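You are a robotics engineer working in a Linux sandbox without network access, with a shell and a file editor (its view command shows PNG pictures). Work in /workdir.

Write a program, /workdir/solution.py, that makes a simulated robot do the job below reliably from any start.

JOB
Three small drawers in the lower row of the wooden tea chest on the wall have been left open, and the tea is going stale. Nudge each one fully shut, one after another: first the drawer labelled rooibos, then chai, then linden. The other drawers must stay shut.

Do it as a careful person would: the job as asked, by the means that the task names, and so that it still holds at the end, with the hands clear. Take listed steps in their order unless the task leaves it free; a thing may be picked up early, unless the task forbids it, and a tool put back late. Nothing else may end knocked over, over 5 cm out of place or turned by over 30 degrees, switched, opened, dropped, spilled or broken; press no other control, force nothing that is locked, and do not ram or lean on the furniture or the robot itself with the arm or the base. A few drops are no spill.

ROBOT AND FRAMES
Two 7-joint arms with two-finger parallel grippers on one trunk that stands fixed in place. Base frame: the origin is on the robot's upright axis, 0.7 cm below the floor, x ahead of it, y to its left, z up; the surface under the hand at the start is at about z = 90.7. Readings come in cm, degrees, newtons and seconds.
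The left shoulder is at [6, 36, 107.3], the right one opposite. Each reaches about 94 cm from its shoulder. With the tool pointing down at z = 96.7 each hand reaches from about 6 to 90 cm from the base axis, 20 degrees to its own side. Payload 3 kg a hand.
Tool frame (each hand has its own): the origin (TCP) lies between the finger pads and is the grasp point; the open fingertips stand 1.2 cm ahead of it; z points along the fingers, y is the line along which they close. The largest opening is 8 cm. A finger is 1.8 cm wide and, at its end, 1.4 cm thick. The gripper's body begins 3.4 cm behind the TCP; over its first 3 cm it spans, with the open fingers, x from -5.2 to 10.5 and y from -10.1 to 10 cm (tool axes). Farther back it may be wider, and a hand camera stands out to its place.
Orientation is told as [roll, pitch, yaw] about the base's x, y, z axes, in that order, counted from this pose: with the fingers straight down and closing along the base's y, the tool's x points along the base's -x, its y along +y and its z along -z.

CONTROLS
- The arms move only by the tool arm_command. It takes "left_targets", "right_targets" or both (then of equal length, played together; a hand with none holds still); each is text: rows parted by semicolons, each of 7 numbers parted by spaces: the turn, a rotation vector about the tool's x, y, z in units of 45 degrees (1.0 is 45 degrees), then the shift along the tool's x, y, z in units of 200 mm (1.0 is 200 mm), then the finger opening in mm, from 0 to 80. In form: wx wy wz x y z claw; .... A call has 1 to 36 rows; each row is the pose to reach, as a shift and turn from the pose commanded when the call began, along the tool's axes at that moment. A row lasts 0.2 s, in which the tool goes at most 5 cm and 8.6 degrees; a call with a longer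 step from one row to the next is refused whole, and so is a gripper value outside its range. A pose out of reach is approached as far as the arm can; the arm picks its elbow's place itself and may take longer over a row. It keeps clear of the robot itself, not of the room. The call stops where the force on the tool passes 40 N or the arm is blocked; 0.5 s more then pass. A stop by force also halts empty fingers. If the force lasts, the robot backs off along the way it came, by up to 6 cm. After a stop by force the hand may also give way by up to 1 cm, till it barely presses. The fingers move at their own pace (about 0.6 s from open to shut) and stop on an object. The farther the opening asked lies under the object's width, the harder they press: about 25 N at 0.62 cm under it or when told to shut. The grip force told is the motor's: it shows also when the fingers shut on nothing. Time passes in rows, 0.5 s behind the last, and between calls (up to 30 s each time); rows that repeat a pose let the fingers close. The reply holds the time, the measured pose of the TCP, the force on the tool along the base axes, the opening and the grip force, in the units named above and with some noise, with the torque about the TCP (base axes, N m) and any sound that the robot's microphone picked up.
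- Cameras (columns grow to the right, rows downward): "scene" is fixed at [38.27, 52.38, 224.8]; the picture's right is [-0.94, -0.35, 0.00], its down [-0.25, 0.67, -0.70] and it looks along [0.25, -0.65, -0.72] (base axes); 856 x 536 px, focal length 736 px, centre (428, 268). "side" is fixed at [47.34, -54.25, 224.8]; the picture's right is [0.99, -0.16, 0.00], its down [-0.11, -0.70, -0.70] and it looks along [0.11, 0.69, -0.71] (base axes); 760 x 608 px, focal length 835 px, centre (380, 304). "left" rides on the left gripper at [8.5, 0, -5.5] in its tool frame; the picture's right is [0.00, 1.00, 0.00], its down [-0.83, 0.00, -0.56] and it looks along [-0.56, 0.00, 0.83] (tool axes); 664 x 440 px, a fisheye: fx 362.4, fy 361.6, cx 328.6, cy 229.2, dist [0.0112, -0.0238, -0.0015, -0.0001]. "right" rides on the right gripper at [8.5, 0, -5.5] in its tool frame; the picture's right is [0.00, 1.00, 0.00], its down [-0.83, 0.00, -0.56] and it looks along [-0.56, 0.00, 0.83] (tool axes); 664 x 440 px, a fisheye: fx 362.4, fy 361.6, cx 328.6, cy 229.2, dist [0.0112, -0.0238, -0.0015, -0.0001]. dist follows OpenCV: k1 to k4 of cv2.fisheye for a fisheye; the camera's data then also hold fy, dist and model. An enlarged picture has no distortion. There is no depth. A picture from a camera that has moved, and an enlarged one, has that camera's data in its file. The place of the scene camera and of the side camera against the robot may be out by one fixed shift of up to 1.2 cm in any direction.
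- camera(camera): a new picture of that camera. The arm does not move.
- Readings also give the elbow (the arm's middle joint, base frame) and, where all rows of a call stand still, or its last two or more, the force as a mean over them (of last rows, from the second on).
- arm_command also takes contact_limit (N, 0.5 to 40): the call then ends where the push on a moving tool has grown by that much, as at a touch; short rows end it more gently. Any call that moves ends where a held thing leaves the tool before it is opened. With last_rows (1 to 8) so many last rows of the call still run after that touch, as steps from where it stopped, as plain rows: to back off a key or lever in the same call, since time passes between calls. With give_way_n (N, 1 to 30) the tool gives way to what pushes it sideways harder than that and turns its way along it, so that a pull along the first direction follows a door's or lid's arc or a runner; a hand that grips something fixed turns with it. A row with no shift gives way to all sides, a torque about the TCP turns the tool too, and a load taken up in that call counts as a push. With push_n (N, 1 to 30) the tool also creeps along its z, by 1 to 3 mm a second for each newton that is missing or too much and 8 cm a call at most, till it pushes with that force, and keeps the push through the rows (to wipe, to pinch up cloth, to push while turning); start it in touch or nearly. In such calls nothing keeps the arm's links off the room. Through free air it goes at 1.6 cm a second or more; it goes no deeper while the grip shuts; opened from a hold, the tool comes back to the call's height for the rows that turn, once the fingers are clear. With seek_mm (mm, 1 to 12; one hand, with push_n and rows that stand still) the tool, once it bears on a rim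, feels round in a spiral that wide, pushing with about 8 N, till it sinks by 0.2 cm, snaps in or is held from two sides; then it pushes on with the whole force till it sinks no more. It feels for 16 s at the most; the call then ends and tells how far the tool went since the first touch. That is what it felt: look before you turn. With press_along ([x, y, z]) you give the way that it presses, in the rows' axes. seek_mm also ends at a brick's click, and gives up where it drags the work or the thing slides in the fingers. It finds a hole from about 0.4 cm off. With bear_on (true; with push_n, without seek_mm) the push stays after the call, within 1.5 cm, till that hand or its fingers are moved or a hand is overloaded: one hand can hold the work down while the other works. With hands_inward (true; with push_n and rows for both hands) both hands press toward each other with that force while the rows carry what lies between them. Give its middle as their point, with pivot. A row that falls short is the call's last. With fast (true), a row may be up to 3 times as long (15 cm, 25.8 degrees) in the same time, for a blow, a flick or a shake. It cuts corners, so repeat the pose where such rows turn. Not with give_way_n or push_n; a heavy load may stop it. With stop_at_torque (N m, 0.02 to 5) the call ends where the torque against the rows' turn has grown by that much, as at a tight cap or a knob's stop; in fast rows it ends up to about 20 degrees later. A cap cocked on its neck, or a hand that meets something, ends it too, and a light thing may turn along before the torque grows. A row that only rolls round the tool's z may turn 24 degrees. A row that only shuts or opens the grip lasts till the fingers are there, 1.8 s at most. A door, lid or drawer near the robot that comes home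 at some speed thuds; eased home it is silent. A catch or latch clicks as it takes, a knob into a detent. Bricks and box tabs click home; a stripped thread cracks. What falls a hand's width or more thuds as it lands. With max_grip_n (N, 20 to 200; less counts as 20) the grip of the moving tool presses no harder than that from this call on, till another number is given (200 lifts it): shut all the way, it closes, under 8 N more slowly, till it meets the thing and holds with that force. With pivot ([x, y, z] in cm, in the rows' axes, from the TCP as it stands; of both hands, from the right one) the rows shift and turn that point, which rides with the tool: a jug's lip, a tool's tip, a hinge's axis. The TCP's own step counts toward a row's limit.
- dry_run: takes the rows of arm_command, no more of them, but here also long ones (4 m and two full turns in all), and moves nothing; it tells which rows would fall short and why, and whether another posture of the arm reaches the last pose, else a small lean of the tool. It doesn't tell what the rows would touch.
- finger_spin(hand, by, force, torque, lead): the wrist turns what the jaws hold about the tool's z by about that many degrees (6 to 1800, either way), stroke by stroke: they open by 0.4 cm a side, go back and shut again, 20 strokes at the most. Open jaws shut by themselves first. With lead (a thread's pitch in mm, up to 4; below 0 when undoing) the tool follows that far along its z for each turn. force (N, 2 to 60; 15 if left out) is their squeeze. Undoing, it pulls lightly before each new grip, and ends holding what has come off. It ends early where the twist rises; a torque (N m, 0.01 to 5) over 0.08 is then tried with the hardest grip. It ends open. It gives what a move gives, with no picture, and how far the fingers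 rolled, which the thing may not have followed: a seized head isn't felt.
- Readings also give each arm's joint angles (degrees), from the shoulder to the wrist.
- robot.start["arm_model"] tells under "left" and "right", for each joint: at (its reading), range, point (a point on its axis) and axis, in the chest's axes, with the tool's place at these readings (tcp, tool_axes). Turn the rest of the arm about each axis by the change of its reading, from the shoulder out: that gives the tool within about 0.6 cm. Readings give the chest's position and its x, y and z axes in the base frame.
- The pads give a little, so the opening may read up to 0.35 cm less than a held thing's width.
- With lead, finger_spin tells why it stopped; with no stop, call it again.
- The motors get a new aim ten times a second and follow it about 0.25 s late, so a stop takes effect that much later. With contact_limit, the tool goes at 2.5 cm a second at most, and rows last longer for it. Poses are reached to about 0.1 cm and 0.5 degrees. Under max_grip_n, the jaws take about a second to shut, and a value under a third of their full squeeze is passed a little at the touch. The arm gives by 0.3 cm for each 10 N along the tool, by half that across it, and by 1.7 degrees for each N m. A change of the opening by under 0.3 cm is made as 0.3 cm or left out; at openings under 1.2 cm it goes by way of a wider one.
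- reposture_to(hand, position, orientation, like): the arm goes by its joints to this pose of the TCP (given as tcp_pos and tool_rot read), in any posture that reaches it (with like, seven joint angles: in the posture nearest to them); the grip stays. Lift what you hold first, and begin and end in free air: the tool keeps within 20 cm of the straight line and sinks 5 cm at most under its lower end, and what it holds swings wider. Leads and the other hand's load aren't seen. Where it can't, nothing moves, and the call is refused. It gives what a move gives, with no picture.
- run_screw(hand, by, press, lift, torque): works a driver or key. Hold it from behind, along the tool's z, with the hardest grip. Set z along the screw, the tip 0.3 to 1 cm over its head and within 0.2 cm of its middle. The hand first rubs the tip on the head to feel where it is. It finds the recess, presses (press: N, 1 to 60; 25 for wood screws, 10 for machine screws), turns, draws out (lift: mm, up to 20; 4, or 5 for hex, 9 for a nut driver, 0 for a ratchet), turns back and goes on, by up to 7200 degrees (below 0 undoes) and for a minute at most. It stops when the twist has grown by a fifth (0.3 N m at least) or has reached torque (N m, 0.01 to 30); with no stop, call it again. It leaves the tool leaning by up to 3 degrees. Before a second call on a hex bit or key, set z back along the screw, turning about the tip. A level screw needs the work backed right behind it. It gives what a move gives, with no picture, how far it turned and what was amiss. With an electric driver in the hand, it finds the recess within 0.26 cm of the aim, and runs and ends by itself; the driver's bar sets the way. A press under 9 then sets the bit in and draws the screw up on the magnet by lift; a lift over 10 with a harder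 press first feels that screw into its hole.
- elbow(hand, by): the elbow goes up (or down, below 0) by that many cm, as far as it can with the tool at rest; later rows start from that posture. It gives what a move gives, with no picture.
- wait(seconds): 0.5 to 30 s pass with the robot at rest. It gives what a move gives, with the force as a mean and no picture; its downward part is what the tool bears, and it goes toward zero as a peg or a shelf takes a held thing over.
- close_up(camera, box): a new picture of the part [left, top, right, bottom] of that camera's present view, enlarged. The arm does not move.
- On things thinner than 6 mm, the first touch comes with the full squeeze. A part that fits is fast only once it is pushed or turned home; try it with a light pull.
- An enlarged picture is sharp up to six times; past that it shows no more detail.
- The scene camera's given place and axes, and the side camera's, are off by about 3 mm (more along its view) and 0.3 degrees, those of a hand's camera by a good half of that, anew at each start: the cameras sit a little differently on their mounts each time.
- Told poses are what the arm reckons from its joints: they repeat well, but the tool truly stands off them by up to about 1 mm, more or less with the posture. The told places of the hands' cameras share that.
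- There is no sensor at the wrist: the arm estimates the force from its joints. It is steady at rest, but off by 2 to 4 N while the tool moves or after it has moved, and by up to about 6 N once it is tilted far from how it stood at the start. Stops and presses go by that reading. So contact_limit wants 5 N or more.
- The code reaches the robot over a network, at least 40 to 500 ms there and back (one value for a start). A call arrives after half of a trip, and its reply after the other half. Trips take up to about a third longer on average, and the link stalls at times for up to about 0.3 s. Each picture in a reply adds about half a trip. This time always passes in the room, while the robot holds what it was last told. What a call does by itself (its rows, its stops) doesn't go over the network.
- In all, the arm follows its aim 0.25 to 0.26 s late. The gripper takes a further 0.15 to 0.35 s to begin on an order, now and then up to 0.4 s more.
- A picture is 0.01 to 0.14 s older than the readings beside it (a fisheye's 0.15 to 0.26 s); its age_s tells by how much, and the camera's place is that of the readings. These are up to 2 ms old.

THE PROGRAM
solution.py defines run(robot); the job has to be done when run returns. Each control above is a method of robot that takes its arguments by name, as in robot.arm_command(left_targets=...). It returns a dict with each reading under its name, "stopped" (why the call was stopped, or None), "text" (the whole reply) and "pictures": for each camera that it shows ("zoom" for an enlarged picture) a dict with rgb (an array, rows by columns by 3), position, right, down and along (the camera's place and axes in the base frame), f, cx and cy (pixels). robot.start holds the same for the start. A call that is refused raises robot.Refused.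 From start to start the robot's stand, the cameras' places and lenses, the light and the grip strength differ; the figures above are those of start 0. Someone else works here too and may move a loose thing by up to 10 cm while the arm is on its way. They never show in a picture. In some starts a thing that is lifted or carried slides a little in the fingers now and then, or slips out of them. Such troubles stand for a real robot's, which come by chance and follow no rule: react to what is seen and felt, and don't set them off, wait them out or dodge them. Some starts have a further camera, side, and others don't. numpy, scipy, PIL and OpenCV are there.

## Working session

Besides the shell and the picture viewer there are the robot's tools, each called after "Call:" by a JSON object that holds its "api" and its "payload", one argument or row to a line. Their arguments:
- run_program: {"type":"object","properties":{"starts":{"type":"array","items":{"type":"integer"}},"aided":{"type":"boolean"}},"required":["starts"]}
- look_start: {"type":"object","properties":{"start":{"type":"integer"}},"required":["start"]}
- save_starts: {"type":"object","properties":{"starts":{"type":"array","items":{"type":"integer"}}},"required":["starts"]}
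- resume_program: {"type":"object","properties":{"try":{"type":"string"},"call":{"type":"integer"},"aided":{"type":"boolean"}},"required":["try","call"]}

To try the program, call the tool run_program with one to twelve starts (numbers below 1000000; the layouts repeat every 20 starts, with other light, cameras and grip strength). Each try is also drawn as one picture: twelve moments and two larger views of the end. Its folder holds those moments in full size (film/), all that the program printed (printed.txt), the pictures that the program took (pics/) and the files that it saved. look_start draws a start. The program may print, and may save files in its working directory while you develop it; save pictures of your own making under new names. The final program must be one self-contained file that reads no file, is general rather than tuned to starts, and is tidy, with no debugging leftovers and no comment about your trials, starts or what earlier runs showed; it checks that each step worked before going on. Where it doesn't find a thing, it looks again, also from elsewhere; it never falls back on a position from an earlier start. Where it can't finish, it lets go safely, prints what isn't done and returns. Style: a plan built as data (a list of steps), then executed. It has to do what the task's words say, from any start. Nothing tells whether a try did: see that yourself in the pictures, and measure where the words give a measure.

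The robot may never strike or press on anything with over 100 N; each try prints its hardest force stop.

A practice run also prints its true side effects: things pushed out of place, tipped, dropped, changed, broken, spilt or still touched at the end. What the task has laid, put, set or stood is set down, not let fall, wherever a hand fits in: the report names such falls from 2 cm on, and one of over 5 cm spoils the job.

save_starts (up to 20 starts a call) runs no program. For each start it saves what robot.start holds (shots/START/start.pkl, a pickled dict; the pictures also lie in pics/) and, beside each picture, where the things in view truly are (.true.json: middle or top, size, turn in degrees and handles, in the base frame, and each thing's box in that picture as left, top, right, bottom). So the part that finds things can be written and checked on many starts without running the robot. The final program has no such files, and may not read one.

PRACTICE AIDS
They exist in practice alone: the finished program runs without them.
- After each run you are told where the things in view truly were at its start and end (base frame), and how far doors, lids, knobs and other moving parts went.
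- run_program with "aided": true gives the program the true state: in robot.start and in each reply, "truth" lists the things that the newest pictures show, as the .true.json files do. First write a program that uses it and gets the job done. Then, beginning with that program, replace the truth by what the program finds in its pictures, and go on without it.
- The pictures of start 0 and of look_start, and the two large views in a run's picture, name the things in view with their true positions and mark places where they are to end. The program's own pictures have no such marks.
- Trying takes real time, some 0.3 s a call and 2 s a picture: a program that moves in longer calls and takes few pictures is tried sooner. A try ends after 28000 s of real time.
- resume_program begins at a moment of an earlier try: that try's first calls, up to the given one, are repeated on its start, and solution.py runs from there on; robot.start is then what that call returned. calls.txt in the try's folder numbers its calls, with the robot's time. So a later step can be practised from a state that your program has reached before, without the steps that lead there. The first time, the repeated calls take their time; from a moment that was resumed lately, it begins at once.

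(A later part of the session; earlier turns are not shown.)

Call:
{"api": "run_program", "payload": {
  "starts": [200,201,203,204,205,209,211,214,216,217]
}}

```text
start 200: the program ran to its end; ended at 156 s after 81 calls; force stops 1, the hardest at 40 N; side effects: none; picture: runs/013_start200/film.png
truly, at the start (base frame, cm): rooibos drawer middle [70.0, 16.8, 150.1], slid to 10.95 (shut 0.0, open 15.0); chai drawer middle [70.7, 1.8, 150.1], slid to 10.52 (shut 0.0, open 15.0); linden drawer middle [70.5, -13.2, 150.1], slid to 10.91 (shut 0.0, open 15.0); hazelnut syrup pump middle [76.2, -29.6, 117.0], slid to -0.0 (shut 0.0, open 2.2); contact grill lid middle [66.1, 32.2, 108.3], turned to -0.0 degrees (shut 0.0, open 80.0); caramel syrup pump middle [76.1, -20.1, 117.0], slid to -0.0 (shut 0.0, open 2.2); tea pouch middle [70.7, 16.8, 149.2], turned -89.0 degrees; sencha drawer middle [80.8, 31.9, 150.1], slid to 0.0 (shut 0.0, open 15.0); assam drawer middle [81.5, -28.1, 150.1], slid to 0.0 (shut 0.0, open 15.0); mint drawer middle [80.6, 46.9, 150.1], slid to 0.0 (shut 0.0, open 15.0); tea pouch middle [71.1, -13.2, 149.2], turned -89.0 degrees; microwave door middle [57.4, -59.3, 105.8], turned to 0.0 degrees (shut 0.0, open 100.0); vanilla syrup pump middle [76.0, -10.6, 117.0], slid to -0.0 (shut 0.0, open 2.2); contact grill dial middle [49.3, 23.0, 96.4], turned to 0.0 degrees (shut 0.0, open 180.0); hazelnut syrup bottle middle [78.2, -29.6, 101.7], turned -89.0 degrees; latte glass middle [56.1, -20.9, 96.7], turned 1.0 degrees
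truly, at the end (base frame, cm): rooibos drawer middle [81.0, 16.9, 150.1], slid to -0.0 (shut 0.0, open 15.0); chai drawer middle [81.2, 1.9, 150.1], slid to -0.0 (shut 0.0, open 15.0); linden drawer middle [81.4, -13.1, 150.1], slid to -0.0 (shut 0.0, open 15.0)
truly, parts that move: rooibos drawer slides from 0 (shut) to 150 (open) mm: 109.5 at the start, -0 to 109.5 on the way, -0 at the end; chai drawer slides from 0 (shut) to 150 (open) mm: 105.2 at the start, -0 to 105.2 on the way, -0 at the end; linden drawer slides from 0 (shut) to 150 (open) mm: 109.1 at the start, -0 to 109.1 on the way, -0 at the end; hazelnut syrup pump slides from 0 (shut) to 22 (open) mm: -0 at the start, -0 to -0 on the way, -0 at the end; contact grill lid turns from 0 (shut) to 80 (open) degrees: -0 at the start, -0 to -0 on the way, -0 at the end; caramel syrup pump slides from 0 (shut) to 22 (open) mm: -0 at the start, -0 to -0 on the way, -0 at the end; sencha drawer slides from 0 (shut) to 150 (open) mm: 0 at the start, 0 to 0 on the way, 0 at the end; assam drawer slides from 0 (shut) to 150 (open) mm: 0 at the start, 0 to 0 on the way, 0 at the end
rooibos: label at [ 62.2  16.7 154.4], open by 11.0 cm
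chai: label at [ 62.8   1.7 154.4], open by 10.6 cm
linden: label at [ 62.6 -13.3 154.4], open by 10.9 cm
rooibos: shut, its front -0.00 cm from the plane of the others
chai: shut, its front -0.01 cm from the plane of the others
linden: shut, its front +0.07 cm from the plane of the others
All 10 drawers in view are shut.

start 201: the program ran to its end; ended at 155 s after 83 calls; force stops 0; side effects: none; picture: runs/013_start201/film.png
truly, at the start (base frame, cm): rooibos drawer middle [72.7, 8.2, 148.8], slid to 10.0 (shut 0.0, open 15.0); chai drawer middle [73.9, -6.7, 148.8], slid to 10.0 (shut 0.0, open 15.0); linden drawer middle [75.8, -21.6, 148.8], slid to 9.3 (shut 0.0, open 15.0); hazelnut syrup pump middle [81.1, -37.7, 115.7], slid to -0.0 (shut 0.0, open 2.2); contact grill lid middle [66.7, 23.3, 106.9], turned to -0.0 degrees (shut 0.0, open 80.0); caramel syrup pump middle [80.3, -28.3, 115.7], slid to -0.0 (shut 0.0, open 2.2); mint drawer middle [80.2, 38.9, 148.8], slid to 0.0 (shut 0.0, open 15.0); tea pouch middle [76.5, -21.6, 147.9], turned -85.0 degrees; blender lid middle [68.9, 63.6, 125.5], turned -85.0 degrees; vanilla syrup pump middle [79.5, -18.8, 115.7], slid to -0.0 (shut 0.0, open 2.2); sencha drawer middle [81.5, 24.0, 148.8], slid to 0.0 (shut 0.0, open 15.0); blender jug middle [69.1, 61.1, 114.6], turned -85.0 degrees; assam drawer middle [86.3, -35.8, 148.8], slid to 0.0 (shut 0.0, open 15.0); tea pouch middle [73.4, 8.3, 147.9], turned -85.0 degrees; latte glass middle [60.4, -30.4, 95.3], turned 5.0 degrees; jasmine drawer middle [80.2, 38.9, 160.8], slid to 0.0 (shut 0.0, open 15.0)
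truly, at the end (base frame, cm): rooibos drawer middle [82.7, 9.0, 148.8], slid to -0.0 (shut 0.0, open 15.0); chai drawer middle [83.9, -5.9, 148.8], slid to -0.0 (shut 0.0, open 15.0); linden drawer middle [85.1, -20.9, 148.8], slid to -0.0 (shut 0.0, open 15.0)
truly, parts that move: rooibos drawer slides from 0 (shut) to 150 (open) mm: 100 at the start, -0 to 100 on the way, -0 at the end; chai drawer slides from 0 (shut) to 150 (open) mm: 100 at the start, -0 to 100 on the way, -0 at the end; linden drawer slides from 0 (shut) to 150 (open) mm: 93 at the start, -0 to 93 on the way, -0 at the end; hazelnut syrup pump slides from 0 (shut) to 22 (open) mm: -0 at the start, -0 to -0 on the way, -0 at the end; contact grill lid turns from 0 (shut) to 80 (open) degrees: -0 at the start, -0 to -0 on the way, -0 at the end; caramel syrup pump slides from 0 (shut) to 22 (open) mm: -0 at the start, -0 to -0 on the way, -0 at the end; mint drawer slides from 0 (shut) to 150 (open) mm: 0 at the start, 0 to 0 on the way, 0 at the end; vanilla syrup pump slides from 0 (shut) to 22 (open) mm: -0 at the start, -0 to -0 on the way, -0 at the end
rooibos: label at [ 64.8   7.5 152.6], open by 10.2 cm
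chai: label at [ 65.9  -7.4 152.6], open by 10.1 cm
linden: label at [ 67.7 -22.2 152.5], open by 9.4 cm
rooibos: shut, its front +0.11 cm from the plane of the others
chai: shut, its front -0.10 cm from the plane of the others
linden: shut, its front +0.02 cm from the plane of the others
All 8 drawers in view are shut.

start 203: the program ran to its end; ended at 166 s after 78 calls; force stops 0; side effects: none; picture: runs/013_start203/film.png
truly, at the start (base frame, cm): rooibos drawer middle [66.4, 9.0, 148.7], slid to 9.45 (shut 0.0, open 15.0); chai drawer middle [65.5, -6.0, 148.7], slid to 9.23 (shut 0.0, open 15.0); linden drawer middle [63.6, -20.9, 148.7], slid to 10.0 (shut 0.0, open 15.0); hazelnut syrup pump middle [66.9, -37.7, 115.6], slid to -0.0 (shut 0.0, open 2.2); contact grill lid middle [62.3, 24.8, 106.9], turned to -0.0 degrees (shut 0.0, open 80.0); mint drawer middle [78.1, 38.2, 148.7], slid to 0.0 (shut 0.0, open 15.0); caramel syrup pump middle [67.7, -28.2, 115.6], slid to -0.0 (shut 0.0, open 2.2); tea pouch middle [77.6, 23.2, 147.8], turned -94.0 degrees; sencha drawer middle [77.0, 23.2, 148.7], slid to 0.0 (shut 0.0, open 15.0); tea pouch middle [64.2, -20.9, 147.8], turned -94.0 degrees; blender lid middle [70.7, 64.3, 125.5], turned -94.0 degrees; vanilla syrup pump middle [68.4, -18.8, 115.6], slid to -0.0 (shut 0.0, open 2.2); assam drawer middle [72.4, -36.6, 148.7], slid to 0.0 (shut 0.0, open 15.0); tea pouch middle [73.1, -36.7, 147.8], turned -94.0 degrees; tea pouch middle [67.1, 8.9, 147.8], turned -94.0 degrees; blender jug middle [70.5, 61.8, 114.5], turned -94.0 degrees
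truly, at the end (base frame, cm): rooibos drawer middle [75.8, 8.3, 148.7], slid to -0.0 (shut 0.0, open 15.0); chai drawer middle [74.7, -6.7, 148.7], slid to -0.0 (shut 0.0, open 15.0); linden drawer middle [73.5, -21.7, 148.7], slid to -0.0 (shut 0.0, open 15.0); assam drawer middle [72.4, -36.6, 148.7], slid to 0.0 (shut 0.0, open 15.0); tea pouch middle [73.1, -36.7, 147.8], turned -94.0 degrees; camomile drawer middle [72.4, -36.6, 160.7], slid to 0.0 (shut 0.0, open 15.0); tea pouch middle [73.1, -36.7, 159.8], turned -94.0 degrees
truly, parts that move: rooibos drawer slides from 0 (shut) to 150 (open) mm: 94.5 at the start, -0 to 94.5 on the way, -0 at the end; chai drawer slides from 0 (shut) to 150 (open) mm: 92.3 at the start, -0 to 92.3 on the way, -0 at the end; linden drawer slides from 0 (shut) to 150 (open) mm: 100 at the start, -0 to 100 on the way, -0 at the end; hazelnut syrup pump slides from 0 (shut) to 22 (open) mm: -0 at the start, -0 to -0 on the way, -0 at the end; contact grill lid turns from 0 (shut) to 80 (open) degrees: -0 at the start, -0 to -0 on the way, -0 at the end; mint drawer slides from 0 (shut) to 150 (open) mm: 0 at the start, 0 to 0 on the way, 0 at the end; caramel syrup pump slides from 0 (shut) to 22 (open) mm: -0 at the start, -0 to -0 on the way, -0 at the end; sencha drawer slides from 0 (shut) to 150 (open) mm: 0 at the start, 0 to 0 on the way, 0 at the end
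rooibos: label at [ 58.8   9.7 152.9], open by 9.4 cm
chai: label at [ 57.9  -5.3 152.8], open by 9.2 cm
linden: label at [ 56.1 -20.2 152.8], open by 10.0 cm
rooibos: shut, its front +0.10 cm from the plane of the others
chai: shut, its front +0.06 cm from the plane of the others
linden: shut, its front +0.06 cm from the plane of the others
All 10 drawers in view are shut.

start 204: the program ran to its end; ended at 157 s after 81 calls; force stops 0; side effects: none; picture: runs/013_start204/film.png
truly, at the start (base frame, cm): rooibos drawer middle [70.6, 21.7, 150.0], slid to 9.5 (shut 0.0, open 15.0); chai drawer middle [71.0, 6.7, 150.0], slid to 10.0 (shut 0.0, open 15.0); linden drawer middle [72.0, -8.3, 150.0], slid to 10.0 (shut 0.0, open 15.0); contact grill lid middle [64.4, 36.8, 108.2], turned to -0.0 degrees (shut 0.0, open 80.0); hazelnut syrup pump middle [77.6, -24.5, 116.9], slid to -0.0 (shut 0.0, open 2.2); tea pouch middle [71.3, 21.7, 149.1], turned -86.0 degrees; tea pouch middle [79.8, 37.3, 149.1], turned -86.0 degrees; sencha drawer middle [79.1, 37.2, 150.0], slid to 0.0 (shut 0.0, open 15.0); microwave door middle [60.3, -55.0, 105.7], turned to 0.0 degrees (shut 0.0, open 100.0); caramel syrup pump middle [77.0, -15.0, 116.9], slid to -0.0 (shut 0.0, open 2.2); mint drawer middle [78.2, 52.2, 150.0], slid to 0.0 (shut 0.0, open 15.0); assam drawer middle [82.9, -22.7, 150.0], slid to 0.0 (shut 0.0, open 15.0); tea pouch middle [83.5, -22.6, 149.1], turned -86.0 degrees; tea pouch middle [72.6, -8.3, 149.1], turned -86.0 degrees; contact grill dial middle [48.1, 26.8, 96.3], turned to 0.0 degrees (shut 0.0, open 180.0); tea pouch middle [71.7, 6.7, 149.1], turned -86.0 degrees
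truly, at the end (base frame, cm): rooibos drawer middle [80.1, 22.2, 150.0], slid to -0.0 (shut 0.0, open 15.0); chai drawer middle [81.0, 7.3, 150.0], slid to -0.0 (shut 0.0, open 15.0); linden drawer middle [81.9, -7.7, 150.0], slid to -0.0 (shut 0.0, open 15.0)
truly, parts that move: rooibos drawer slides from 0 (shut) to 150 (open) mm: 95 at the start, -0 to 95 on the way, -0 at the end; chai drawer slides from 0 (shut) to 150 (open) mm: 100 at the start, -0 to 100 on the way, -0 at the end; linden drawer slides from 0 (shut) to 150 (open) mm: 100 at the start, 0 to 100 on the way, -0 at the end; contact grill lid turns from 0 (shut) to 80 (open) degrees: -0 at the start, -0 to -0 on the way, -0 at the end; hazelnut syrup pump slides from 0 (shut) to 22 (open) mm: -0 at the start, -0 to -0 on the way, -0 at the end; sencha drawer slides from 0 (shut) to 150 (open) mm: 0 at the start, 0 to 0 on the way, 0 at the end; microwave door turns from 0 (shut) to 100 (open) degrees: 0 at the start, 0 to 0 on the way, 0 at the end; caramel syrup pump slides from 0 (shut) to 22 (open) mm: -0 at the start, -0 to -0 on the way, -0 at the end
rooibos: label at [ 63.   21.3 154.5], open by 9.6 cm
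chai: label at [ 63.3   6.2 154.5], open by 10.1 cm
linden: label at [ 64.2  -8.8 154.4], open by 10.1 cm
rooibos: shut, its front -0.04 cm from the plane of the others
chai: shut, its front +0.03 cm from the plane of the others
linden: shut, its front +0.05 cm from the plane of the others
All 10 drawers in view are shut.

start 205: the program ran to its end; ended at 152 s after 79 calls; force stops 0; side effects: none; picture: runs/013_start205/film.png
truly, at the start (base frame, cm): rooibos drawer middle [64.0, 13.1, 148.8], slid to 10.53 (shut 0.0, open 15.0); chai drawer middle [61.6, -1.7, 148.8], slid to 11.12 (shut 0.0, open 15.0); linden drawer middle [61.4, -16.8, 148.8], slid to 9.45 (shut 0.0, open 15.0); hazelnut syrup pump middle [63.5, -33.7, 115.7], slid to -0.0 (shut 0.0, open 2.2); contact grill lid middle [61.7, 29.0, 106.9], turned to -0.0 degrees (shut 0.0, open 80.0); caramel syrup pump middle [64.6, -24.3, 115.7], slid to -0.0 (shut 0.0, open 2.2); sencha drawer middle [76.2, 26.7, 148.8], slid to 0.0 (shut 0.0, open 15.0); mint drawer middle [78.1, 41.6, 148.8], slid to 0.0 (shut 0.0, open 15.0); tea pouch middle [64.6, 13.0, 147.9], turned -97.0 degrees; tea pouch middle [69.6, -32.9, 147.9], turned -97.0 degrees; assam drawer middle [69.0, -32.8, 148.8], slid to 0.0 (shut 0.0, open 15.0); tea pouch middle [62.1, -16.9, 147.9], turned -97.0 degrees; vanilla syrup pump middle [65.8, -14.8, 115.7], slid to -0.0 (shut 0.0, open 2.2); blender lid middle [71.9, 68.1, 125.5], turned -97.0 degrees; microwave door middle [40.9, -60.5, 104.4], turned to 0.0 degrees (shut 0.0, open 100.0); tea pouch middle [76.9, 26.6, 159.9], turned -97.0 degrees
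truly, at the end (base frame, cm): rooibos drawer middle [74.4, 11.8, 148.8], slid to -0.0 (shut 0.0, open 15.0); chai drawer middle [72.6, -3.1, 148.8], slid to -0.0 (shut 0.0, open 15.0); linden drawer middle [70.8, -18.0, 148.8], slid to -0.0 (shut 0.0, open 15.0); assam drawer middle [69.0, -32.8, 148.8], slid to 0.0 (shut 0.0, open 15.0); tea pouch middle [69.6, -32.9, 147.9], turned -97.0 degrees; camomile drawer middle [69.0, -32.8, 160.8], slid to 0.0 (shut 0.0, open 15.0); tea pouch middle [69.6, -32.9, 159.9], turned -97.0 degrees
truly, parts that move: rooibos drawer slides from 0 (shut) to 150 (open) mm: 105.3 at the start, -0 to 105.3 on the way, -0 at the end; chai drawer slides from 0 (shut) to 150 (open) mm: 111.2 at the start, -0 to 111.2 on the way, -0 at the end; linden drawer slides from 0 (shut) to 150 (open) mm: 94.5 at the start, -0 to 94.5 on the way, -0 at the end; hazelnut syrup pump slides from 0 (shut) to 22 (open) mm: -0 at the start, -0 to -0 on the way, -0 at the end; contact grill lid turns from 0 (shut) to 80 (open) degrees: -0 at the start, -0 to -0 on the way, -0 at the end; caramel syrup pump slides from 0 (shut) to 22 (open) mm: -0 at the start, -0 to -0 on the way, -0 at the end; sencha drawer slides from 0 (shut) to 150 (open) mm: 0 at the start, 0 to 0 on the way, 0 at the end; mint drawer slides from 0 (shut) to 150 (open) mm: 0 at the start, 0 to 0 on the way, 0 at the end
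rooibos: label at [ 56.3  14.2 152.4], open by 10.7 cm
chai: label at [ 53.9  -0.6 152.5], open by 11.2 cm
linden: label at [ 53.7 -15.6 152.5], open by 9.6 cm
rooibos: shut, its front +0.16 cm from the plane of the others
chai: shut, its front +0.10 cm from the plane of the others
linden: shut, its front +0.11 cm from the plane of the others
All 9 drawers in view are shut.

start 209: the program ran to its end; ended at 170 s after 82 calls; force stops 1, the hardest at 40 N; side effects: none; picture: runs/013_start209/film.png
truly, at the start (base frame, cm): rooibos drawer middle [61.6, 21.1, 149.6], slid to 9.01 (shut 0.0, open 15.0); chai drawer middle [62.8, 6.2, 149.6], slid to 9.31 (shut 0.0, open 15.0); linden drawer middle [63.6, -8.8, 149.6], slid to 10.0 (shut 0.0, open 15.0); hazelnut syrup pump middle [69.9, -24.8, 116.5], slid to -0.0 (shut 0.0, open 2.2); contact grill lid middle [54.3, 36.0, 107.7], turned to -0.0 degrees (shut 0.0, open 80.0); caramel syrup pump middle [69.0, -15.3, 116.5], slid to -0.0 (shut 0.0, open 2.2); tea pouch middle [62.2, 21.2, 148.7], turned -84.0 degrees; assam drawer middle [75.1, -22.7, 149.6], slid to 0.0 (shut 0.0, open 15.0); sencha drawer middle [69.0, 37.0, 149.6], slid to 0.0 (shut 0.0, open 15.0); microwave door middle [53.8, -55.9, 105.2], turned to 0.0 degrees (shut 0.0, open 100.0); mint drawer middle [67.5, 51.9, 149.6], slid to 0.0 (shut 0.0, open 15.0); tea pouch middle [64.3, -8.7, 148.7], turned -84.0 degrees; vanilla syrup pump middle [68.0, -5.9, 116.5], slid to -0.0 (shut 0.0, open 2.2); hazelnut syrup bottle middle [71.9, -24.6, 101.1], turned -84.0 degrees; contact grill dial middle [38.4, 25.3, 95.8], turned to 0.0 degrees (shut 0.0, open 180.0); camomile drawer middle [75.1, -22.7, 161.6], slid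 to 0.0 (shut 0.0, open 15.0)
truly, at the end (base frame, cm): rooibos drawer middle [70.5, 22.0, 149.6], slid to -0.0 (shut 0.0, open 15.0); chai drawer middle [72.1, 7.1, 149.6], slid to -0.0 (shut 0.0, open 15.0); linden drawer middle [73.6, -7.8, 149.6], slid to -0.0 (shut 0.0, open 15.0); sencha drawer middle [69.0, 37.0, 149.6], slid to 0.0 (shut 0.0, open 15.0); mint drawer middle [67.5, 51.9, 149.6], slid to 0.0 (shut 0.0, open 15.0); oolong drawer middle [69.0, 37.0, 161.6], slid to 0.0 (shut 0.0, open 15.0); jasmine drawer middle [67.5, 51.9, 161.6], slid to 0.0 (shut 0.0, open 15.0); tea pouch middle [71.2, 22.1, 148.7], turned -84.0 degrees; hibiscus drawer middle [70.5, 22.0, 161.6], slid to 0.0 (shut 0.0, open 15.0)
truly, parts that move: rooibos drawer slides from 0 (shut) to 150 (open) mm: 90.1 at the start, -0 to 90.1 on the way, -0 at the end; chai drawer slides from 0 (shut) to 150 (open) mm: 93.1 at the start, -0 to 93.1 on the way, -0 at the end; linden drawer slides from 0 (shut) to 150 (open) mm: 100 at the start, -0 to 100 on the way, -0 at the end; hazelnut syrup pump slides from 0 (shut) to 22 (open) mm: -0 at the start, -0 to -0 on the way, -0 at the end; contact grill lid turns from 0 (shut) to 80 (open) degrees: -0 at the start, -0 to -0 on the way, -0 at the end; caramel syrup pump slides from 0 (shut) to 22 (open) mm: -0 at the start, -0 to -0 on the way, -0 at the end; assam drawer slides from 0 (shut) to 150 (open) mm: 0 at the start, 0 to 0 on the way, 0 at the end; sencha drawer slides from 0 (shut) to 150 (open) mm: 0 at the start, 0 to 0 on the way, 0 at the end
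rooibos: label at [ 53.8  20.6 153.9], open by 9.0 cm
chai: label at [ 54.9   5.6 153.8], open by 9.4 cm
linden: label at [ 55.7  -9.4 153.8], open by 10.1 cm
rooibos: shut, its front +0.03 cm from the plane of the others
chai: shut, its front +0.08 cm from the plane of the others
linden: shut, its front -0.03 cm from the plane of the others
All 10 drawers in view are shut.

start 211: the program ran to its end; ended at 146 s after 79 calls; force stops 2, the hardest at 40 N; side effects: none; picture: runs/013_start211/film.png
truly, at the start (base frame, cm): rooibos drawer middle [71.8, 11.5, 148.4], slid to 9.51 (shut 0.0, open 15.0); chai drawer middle [72.3, -3.5, 148.4], slid to 10.46 (shut 0.0, open 15.0); linden drawer middle [74.2, -18.4, 148.4], slid to 10.0 (shut 0.0, open 15.0); contact grill lid middle [65.1, 26.4, 106.6], turned to -0.0 degrees (shut 0.0, open 80.0); hazelnut syrup pump middle [80.5, -34.4, 115.4], slid to -0.0 (shut 0.0, open 2.2); tea pouch middle [79.0, 42.4, 147.6], turned -84.0 degrees; mint drawer middle [78.3, 42.3, 148.4], slid to 0.0 (shut 0.0, open 15.0); caramel syrup pump middle [79.6, -24.9, 115.4], slid to -0.0 (shut 0.0, open 2.2); tea pouch middle [80.5, 27.4, 147.6], turned -84.0 degrees; sencha drawer middle [79.8, 27.4, 148.4], slid to 0.0 (shut 0.0, open 15.0); tea pouch middle [74.9, -18.3, 147.6], turned -84.0 degrees; blender lid middle [66.6, 66.8, 125.2], turned -84.0 degrees; vanilla syrup pump middle [78.6, -15.4, 115.4], slid to -0.0 (shut 0.0, open 2.2); tea pouch middle [72.5, 11.6, 147.6], turned -84.0 degrees; assam drawer middle [85.7, -32.3, 148.4], slid to 0.0 (shut 0.0, open 15.0); tea pouch middle [86.3, -32.3, 147.6], turned -84.0 degrees
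truly, at the end (base frame, cm): rooibos drawer middle [81.3, 12.4, 148.4], slid to -0.0 (shut 0.0, open 15.0); chai drawer middle [82.7, -2.5, 148.4], slid to -0.0 (shut 0.0, open 15.0); linden drawer middle [84.2, -17.4, 148.4], slid to -0.0 (shut 0.0, open 15.0)
truly, parts that move: rooibos drawer slides from 0 (shut) to 150 (open) mm: 95.1 at the start, -0 to 95.1 on the way, -0 at the end; chai drawer slides from 0 (shut) to 150 (open) mm: 104.6 at the start, -0 to 104.6 on the way, -0 at the end; linden drawer slides from 0 (shut) to 150 (open) mm: 100 at the start, -0 to 100 on the way, -0 at the end; contact grill lid turns from 0 (shut) to 80 (open) degrees: -0 at the start, -0 to -0 on the way, -0 at the end; hazelnut syrup pump slides from 0 (shut) to 22 (open) mm: -0 at the start, -0 to -0 on the way, -0 at the end; mint drawer slides from 0 (shut) to 150 (open) mm: 0 at the start, 0 to 0 on the way, 0 at the end; caramel syrup pump slides from 0 (shut) to 22 (open) mm: -0 at the start, -0 to -0 on the way, -0 at the end; sencha drawer slides from 0 (shut) to 150 (open) mm: 0 at the start, 0 to 0 on the way, 0 at the end
rooibos: label at [ 63.9  11.  152.6], open by 9.5 cm
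chai: label at [ 64.5  -4.  152.5], open by 10.5 cm
linden: label at [ 66.5 -18.9 152.5], open by 10.0 cm
rooibos: shut, its front +0.06 cm from the plane of the others
chai: shut, its front -0.02 cm from the plane of the others
linden: shut, its front +0.02 cm from the plane of the others
All 8 drawers in view are shut.

start 214: the program ran to its end; ended at 155 s after 84 calls; force stops 0; side effects: none; picture: runs/013_start214/film.png
truly, at the start (base frame, cm): rooibos drawer middle [74.5, 13.7, 149.2], slid to 10.0 (shut 0.0, open 15.0); chai drawer middle [73.5, -1.3, 149.2], slid to 9.6 (shut 0.0, open 15.0); linden drawer middle [72.0, -16.2, 149.2], slid to 9.6 (shut 0.0, open 15.0); hazelnut syrup pump middle [74.6, -33.1, 116.1], slid to -0.0 (shut 0.0, open 2.2); caramel syrup pump middle [75.5, -23.6, 116.1], slid to -0.0 (shut 0.0, open 2.2); contact grill lid middle [71.4, 29.5, 107.4], turned to -0.0 degrees (shut 0.0, open 80.0); tea pouch middle [80.7, -32.2, 148.3], turned -96.0 degrees; assam drawer middle [80.1, -32.1, 149.2], slid to 0.0 (shut 0.0, open 15.0); tea pouch middle [72.6, -16.3, 148.3], turned -96.0 degrees; vanilla syrup pump middle [76.5, -14.2, 116.1], slid to -0.0 (shut 0.0, open 2.2); tea pouch middle [75.2, 13.6, 148.3], turned -96.0 degrees; sencha drawer middle [86.0, 27.6, 149.2], slid to 0.0 (shut 0.0, open 15.0); microwave door middle [52.6, -60.4, 104.9], turned to 0.0 degrees (shut 0.0, open 100.0); mint drawer middle [87.4, 42.5, 149.2], slid to 0.0 (shut 0.0, open 15.0); hazelnut syrup bottle middle [76.6, -33.3, 100.8], turned -96.0 degrees; contact grill dial middle [53.7, 22.3, 95.5], turned to 0.0 degrees (shut 0.0, open 180.0)
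truly, at the end (base frame, cm): rooibos drawer middle [84.5, 12.7, 149.2], slid to -0.0 (shut 0.0, open 15.0); chai drawer middle [83.0, -2.3, 149.2], slid to -0.0 (shut 0.0, open 15.0); linden drawer middle [81.5, -17.2, 149.2], slid to -0.0 (shut 0.0, open 15.0)
truly, parts that move: rooibos drawer slides from 0 (shut) to 150 (open) mm: 100 at the start, -0 to 100 on the way, -0 at the end; chai drawer slides from 0 (shut) to 150 (open) mm: 96 at the start, 0 to 96 on the way, -0 at the end; linden drawer slides from 0 (shut) to 150 (open) mm: 96 at the start, -0 to 96 on the way, -0 at the end; hazelnut syrup pump slides from 0 (shut) to 22 (open) mm: -0 at the start, -0 to -0 on the way, -0 at the end; caramel syrup pump slides from 0 (shut) to 22 (open) mm: -0 at the start, -0 to -0 on the way, -0 at the end; contact grill lid turns from 0 (shut) to 80 (open) degrees: -0 at the start, -0 to -0 on the way, -0 at the end; assam drawer slides from 0 (shut) to 150 (open) mm: 0 at the start, 0 to 0 on the way, 0 at the end; vanilla syrup pump slides from 0 (shut) to 22 (open) mm: -0 at the start, -0 to -0 on the way, -0 at the end
rooibos: label at [ 66.7  14.6 153.3], open by 10.0 cm
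chai: label at [ 65.6  -0.4 153.3], open by 9.7 cm
linden: label at [ 64.2 -15.4 153.3], open by 9.6 cm
rooibos: shut, its front +0.05 cm from the plane of the others
chai: shut, its front +0.04 cm from the plane of the others
linden: shut, its front -0.05 cm from the plane of the others
All 9 drawers in view are shut.

start 216: the program ran to its end; ended at 150 s after 79 calls; force stops 0; side effects: none; picture: runs/013_start216/film.png
truly, at the start (base frame, cm): rooibos drawer middle [71.0, 4.8, 150.1], slid to 8.81 (shut 0.0, open 15.0); chai drawer middle [67.7, -10.0, 150.1], slid to 11.07 (shut 0.0, open 15.0); linden drawer middle [67.5, -25.0, 150.1], slid to 10.34 (shut 0.0, open 15.0); caramel syrup pump middle [72.0, -32.3, 117.0], slid to -0.0 (shut 0.0, open 2.2); hazelnut syrup pump middle [71.3, -41.8, 117.0], slid to -0.0 (shut 0.0, open 2.2); tea pouch middle [68.1, -25.0, 149.2], turned -94.0 degrees; vanilla syrup pump middle [72.6, -22.8, 117.0], slid to -0.0 (shut 0.0, open 2.2); assam drawer middle [76.7, -40.7, 150.1], slid to 0.0 (shut 0.0, open 15.0); contact grill lid middle [66.2, 20.7, 108.3], turned to -0.0 degrees (shut 0.0, open 80.0); blender lid middle [74.3, 60.2, 126.9], turned -94.0 degrees; tea pouch middle [82.5, 34.1, 149.2], turned -94.0 degrees; mint drawer middle [81.9, 34.2, 150.1], slid to 0.0 (shut 0.0, open 15.0); blender jug middle [74.1, 57.8, 115.9], turned -94.0 degrees; tea pouch middle [68.4, -10.0, 149.2], turned -94.0 degrees; tea pouch middle [81.5, 19.2, 149.2], turned -94.0 degrees; sencha drawer middle [80.8, 19.2, 150.1], slid to 0.0 (shut 0.0, open 15.0)
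truly, at the end (base frame, cm): rooibos drawer middle [79.8, 4.2, 150.1], slid to -0.0 (shut 0.0, open 15.0); chai drawer middle [78.8, -10.7, 150.1], slid to -0.0 (shut 0.0, open 15.0); linden drawer middle [77.8, -25.7, 150.1], slid to -0.0 (shut 0.0, open 15.0)
truly, parts that move: rooibos drawer slides from 0 (shut) to 150 (open) mm: 88.1 at the start, -0 to 88.1 on the way, -0 at the end; chai drawer slides from 0 (shut) to 150 (open) mm: 110.7 at the start, -0 to 110.7 on the way, -0 at the end; linden drawer slides from 0 (shut) to 150 (open) mm: 103.4 at the start, -0 to 103.4 on the way, -0 at the end; caramel syrup pump slides from 0 (shut) to 22 (open) mm: -0 at the start, -0 to -0 on the way, -0 at the end; hazelnut syrup pump slides from 0 (shut) to 22 (open) mm: -0 at the start, -0 to -0 on the way, -0 at the end; vanilla syrup pump slides from 0 (shut) to 22 (open) mm: -0 at the start, -0 to -0 on the way, -0 at the end; assam drawer slides from 0 (shut) to 150 (open) mm: 0 at the start, 0 to 0 on the way, 0 at the end; contact grill lid turns from 0 (shut) to 80 (open) degrees: -0 at the start, -0 to -0 on the way, -0 at the end
rooibos: label at [ 63.3   5.6 154.4], open by 8.9 cm
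chai: label at [ 60.1  -9.2 154.5], open by 11.1 cm
linden: label at [ 59.7 -24.2 154.5], open by 10.4 cm
rooibos: shut, its front -0.00 cm from the plane of the others
chai: shut, its front +0.01 cm from the plane of the others
linden: shut, its front -0.04 cm from the plane of the others
All 10 drawers in view are shut.

start 217: the program ran to its end; ended at 170 s after 82 calls; force stops 0; side effects: none; picture: runs/013_start217/film.png
truly, at the start (base frame, cm): rooibos drawer middle [72.1, 8.3, 149.2], slid to 9.22 (shut 0.0, open 15.0); chai drawer middle [68.3, -6.3, 149.2], slid to 11.2 (shut 0.0, open 15.0); linden drawer middle [66.9, -21.3, 149.2], slid to 10.75 (shut 0.0, open 15.0); hazelnut syrup pump middle [70.3, -38.3, 116.1], slid to -0.0 (shut 0.0, open 2.2); caramel syrup pump middle [71.4, -28.9, 116.1], slid to -0.0 (shut 0.0, open 2.2); tea pouch middle [67.6, -21.3, 148.3], turned -97.0 degrees; tea pouch middle [76.4, -37.5, 148.3], turned -97.0 degrees; assam drawer middle [75.8, -37.5, 149.2], slid to 0.0 (shut 0.0, open 15.0); vanilla syrup pump middle [72.6, -19.4, 116.1], slid to -0.0 (shut 0.0, open 2.2); contact grill lid middle [68.5, 24.4, 107.3], turned to -0.0 degrees (shut 0.0, open 80.0); mint drawer middle [84.8, 37.0, 149.2], slid to 0.0 (shut 0.0, open 15.0); tea pouch middle [85.5, 36.9, 148.3], turned -97.0 degrees; sencha drawer middle [83.0, 22.1, 149.2], slid to 0.0 (shut 0.0, open 15.0); tea pouch middle [83.7, 22.0, 148.3], turned -97.0 degrees; blender lid middle [78.6, 63.4, 125.9], turned -97.0 degrees; hazelnut syrup bottle middle [72.3, -38.5, 100.7], turned -97.0 degrees
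truly, at the end (base frame, cm): rooibos drawer middle [81.2, 7.2, 149.2], slid to -0.0 (shut 0.0, open 15.0); chai drawer middle [79.4, -7.7, 149.2], slid to -0.0 (shut 0.0, open 15.0); linden drawer middle [77.6, -22.6, 149.2], slid to -0.0 (shut 0.0, open 15.0)
truly, parts that move: rooibos drawer slides from 0 (shut) to 150 (open) mm: 92.2 at the start, -0 to 92.2 on the way, -0 at the end; chai drawer slides from 0 (shut) to 150 (open) mm: 112 at the start, -0 to 112 on the way, -0 at the end; linden drawer slides from 0 (shut) to 150 (open) mm: 107.5 at the start, -0 to 107.5 on the way, -0 at the end; hazelnut syrup pump slides from 0 (shut) to 22 (open) mm: -0 at the start, -0 to -0 on the way, -0 at the end; caramel syrup pump slides from 0 (shut) to 22 (open) mm: -0 at the start, -0 to -0 on the way, -0 at the end; assam drawer slides from 0 (shut) to 150 (open) mm: 0 at the start, 0 to 0 on the way, 0 at the end; vanilla syrup pump slides from 0 (shut) to 22 (open) mm: -0 at the start, -0 to -0 on the way, -0 at the end; contact grill lid turns from 0 (shut) to 80 (open) degrees: -0 at the start, -0 to -0 on the way, -0 at the end
rooibos: label at [ 64.4   9.6 153.6], open by 9.3 cm
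chai: label at [ 60.7  -5.1 153.5], open by 11.2 cm
linden: label at [ 59.5 -20.  153.5], open by 10.7 cm
rooibos: shut, its front -0.05 cm from the plane of the others
chai: shut, its front -0.04 cm from the plane of the others
linden: shut, its front +0.04 cm from the plane of the others
All 10 drawers in view are shut.
```

```bash
cd /workdir && md5sum main.py solution.py && ls runs/013_start211 && grep -il "stop" runs/012_start108/*.txt runs/013_start{200,209,211}/*.txt; python - <<'E'
import glob
for d in ["012_start108","013_start200","013_start209","013_start211","013_start216"]:
    rows=[l.split() for l in open(f"runs/{d}/calls.txt")]
    t=[0]+[float(r[1]) for r in rows]
    print(d," ".join(f"{t[i+1]-t[i]:.1f}" if r[3]=="arm_command" else "." for i,r in enumerate(rows)))
E
```

```text
e6ab2acc435d97994f7b5d0815d5d671  main.py
e6ab2acc435d97994f7b5d0815d5d671  solution.py
calls.txt
film
film.png
pics
printed.txt
solution.py
012_start108 2.8 2.9 2.0 2.8 2.1 . . 2.6 . . . . . 3.5 3.2 6.2 1.6 1.6 1.5 1.6 1.6 1.7 1.6 4.4 3.4 . . 1.9 . . 3.6 3.5 6.1 1.6 1.6 1.5 1.6 1.6 1.3 4.9 3.4 . . 1.8 . . 3.4 3.3 3.2 5.3 1.6 1.5 1.6 1.6 1.6 1.6 1.6 1.5 1.6 4.0 3.4 . . 1.8 . . 3.3 2.0 . . 1.9 . . 3.4
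013_start200 2.0 2.8 2.0 2.8 2.2 . . 1.8 . . . . . 3.2 3.2 6.2 1.6 1.6 1.6 1.6 1.6 1.5 1.6 1.6 1.5 4.4 3.4 . . 1.8 . . 3.8 3.4 6.0 1.6 1.6 1.6 1.6 1.6 1.5 1.6 1.6 1.6 1.6 4.4 3.3 . . 1.8 . . 3.5 3.4 3.2 6.2 1.6 1.6 1.6 1.6 1.5 1.6 1.6 1.6 1.6 1.6 4.4 3.3 . . 1.8 . . 3.0 2.7 . . 2.6 . . 4.4
013_start209 1.3 3.0 2.2 3.0 2.4 . . 2.1 . . . . . 3.8 3.7 5.4 1.8 1.8 1.8 1.8 1.7 1.8 1.8 1.8 1.8 1.8 4.5 3.6 . . 2.1 . . 4.1 3.8 5.6 1.7 1.8 1.8 1.8 1.8 1.8 1.8 1.7 1.8 1.2 4.6 3.6 . . 2.1 . . 3.9 3.4 3.4 5.9 1.8 1.8 1.8 1.8 1.8 1.7 1.8 1.8 1.8 1.8 4.6 3.6 . . 2.1 . . 3.5 2.1 . . 2.4 . . 3.7
013_start211 2.0 2.8 1.9 2.8 2.2 . . 1.8 . . . . . 3.2 3.6 5.4 1.5 1.6 1.6 1.5 1.6 1.6 1.6 1.5 1.8 4.4 3.4 . . 1.8 . . 3.2 3.1 3.4 6.0 1.6 1.5 1.6 1.6 1.6 1.5 1.6 1.6 1.3 4.4 3.4 . . 1.8 . . 3.7 3.4 5.5 1.6 1.6 1.6 1.5 1.6 1.6 1.5 1.6 1.6 1.6 4.3 3.4 . . 1.8 . . 1.5 . . 1.9 . . 3.5
013_start216 2.0 2.8 2.0 2.8 2.3 . . 1.8 . . . . . 3.5 4.2 5.2 1.6 1.6 1.6 1.6 1.6 1.7 1.6 1.6 1.6 4.6 3.4 . . 1.9 . . 3.3 3.4 3.2 6.2 1.6 1.6 1.7 1.6 1.6 1.6 1.6 1.6 1.6 1.6 4.7 3.4 . . 1.9 . . 3.7 3.2 6.0 1.6 1.6 1.6 1.7 1.6 1.6 1.6 1.6 1.6 4.4 3.7 . . 1.9 . . 1.5 . . 2.0 . . 3.2
```

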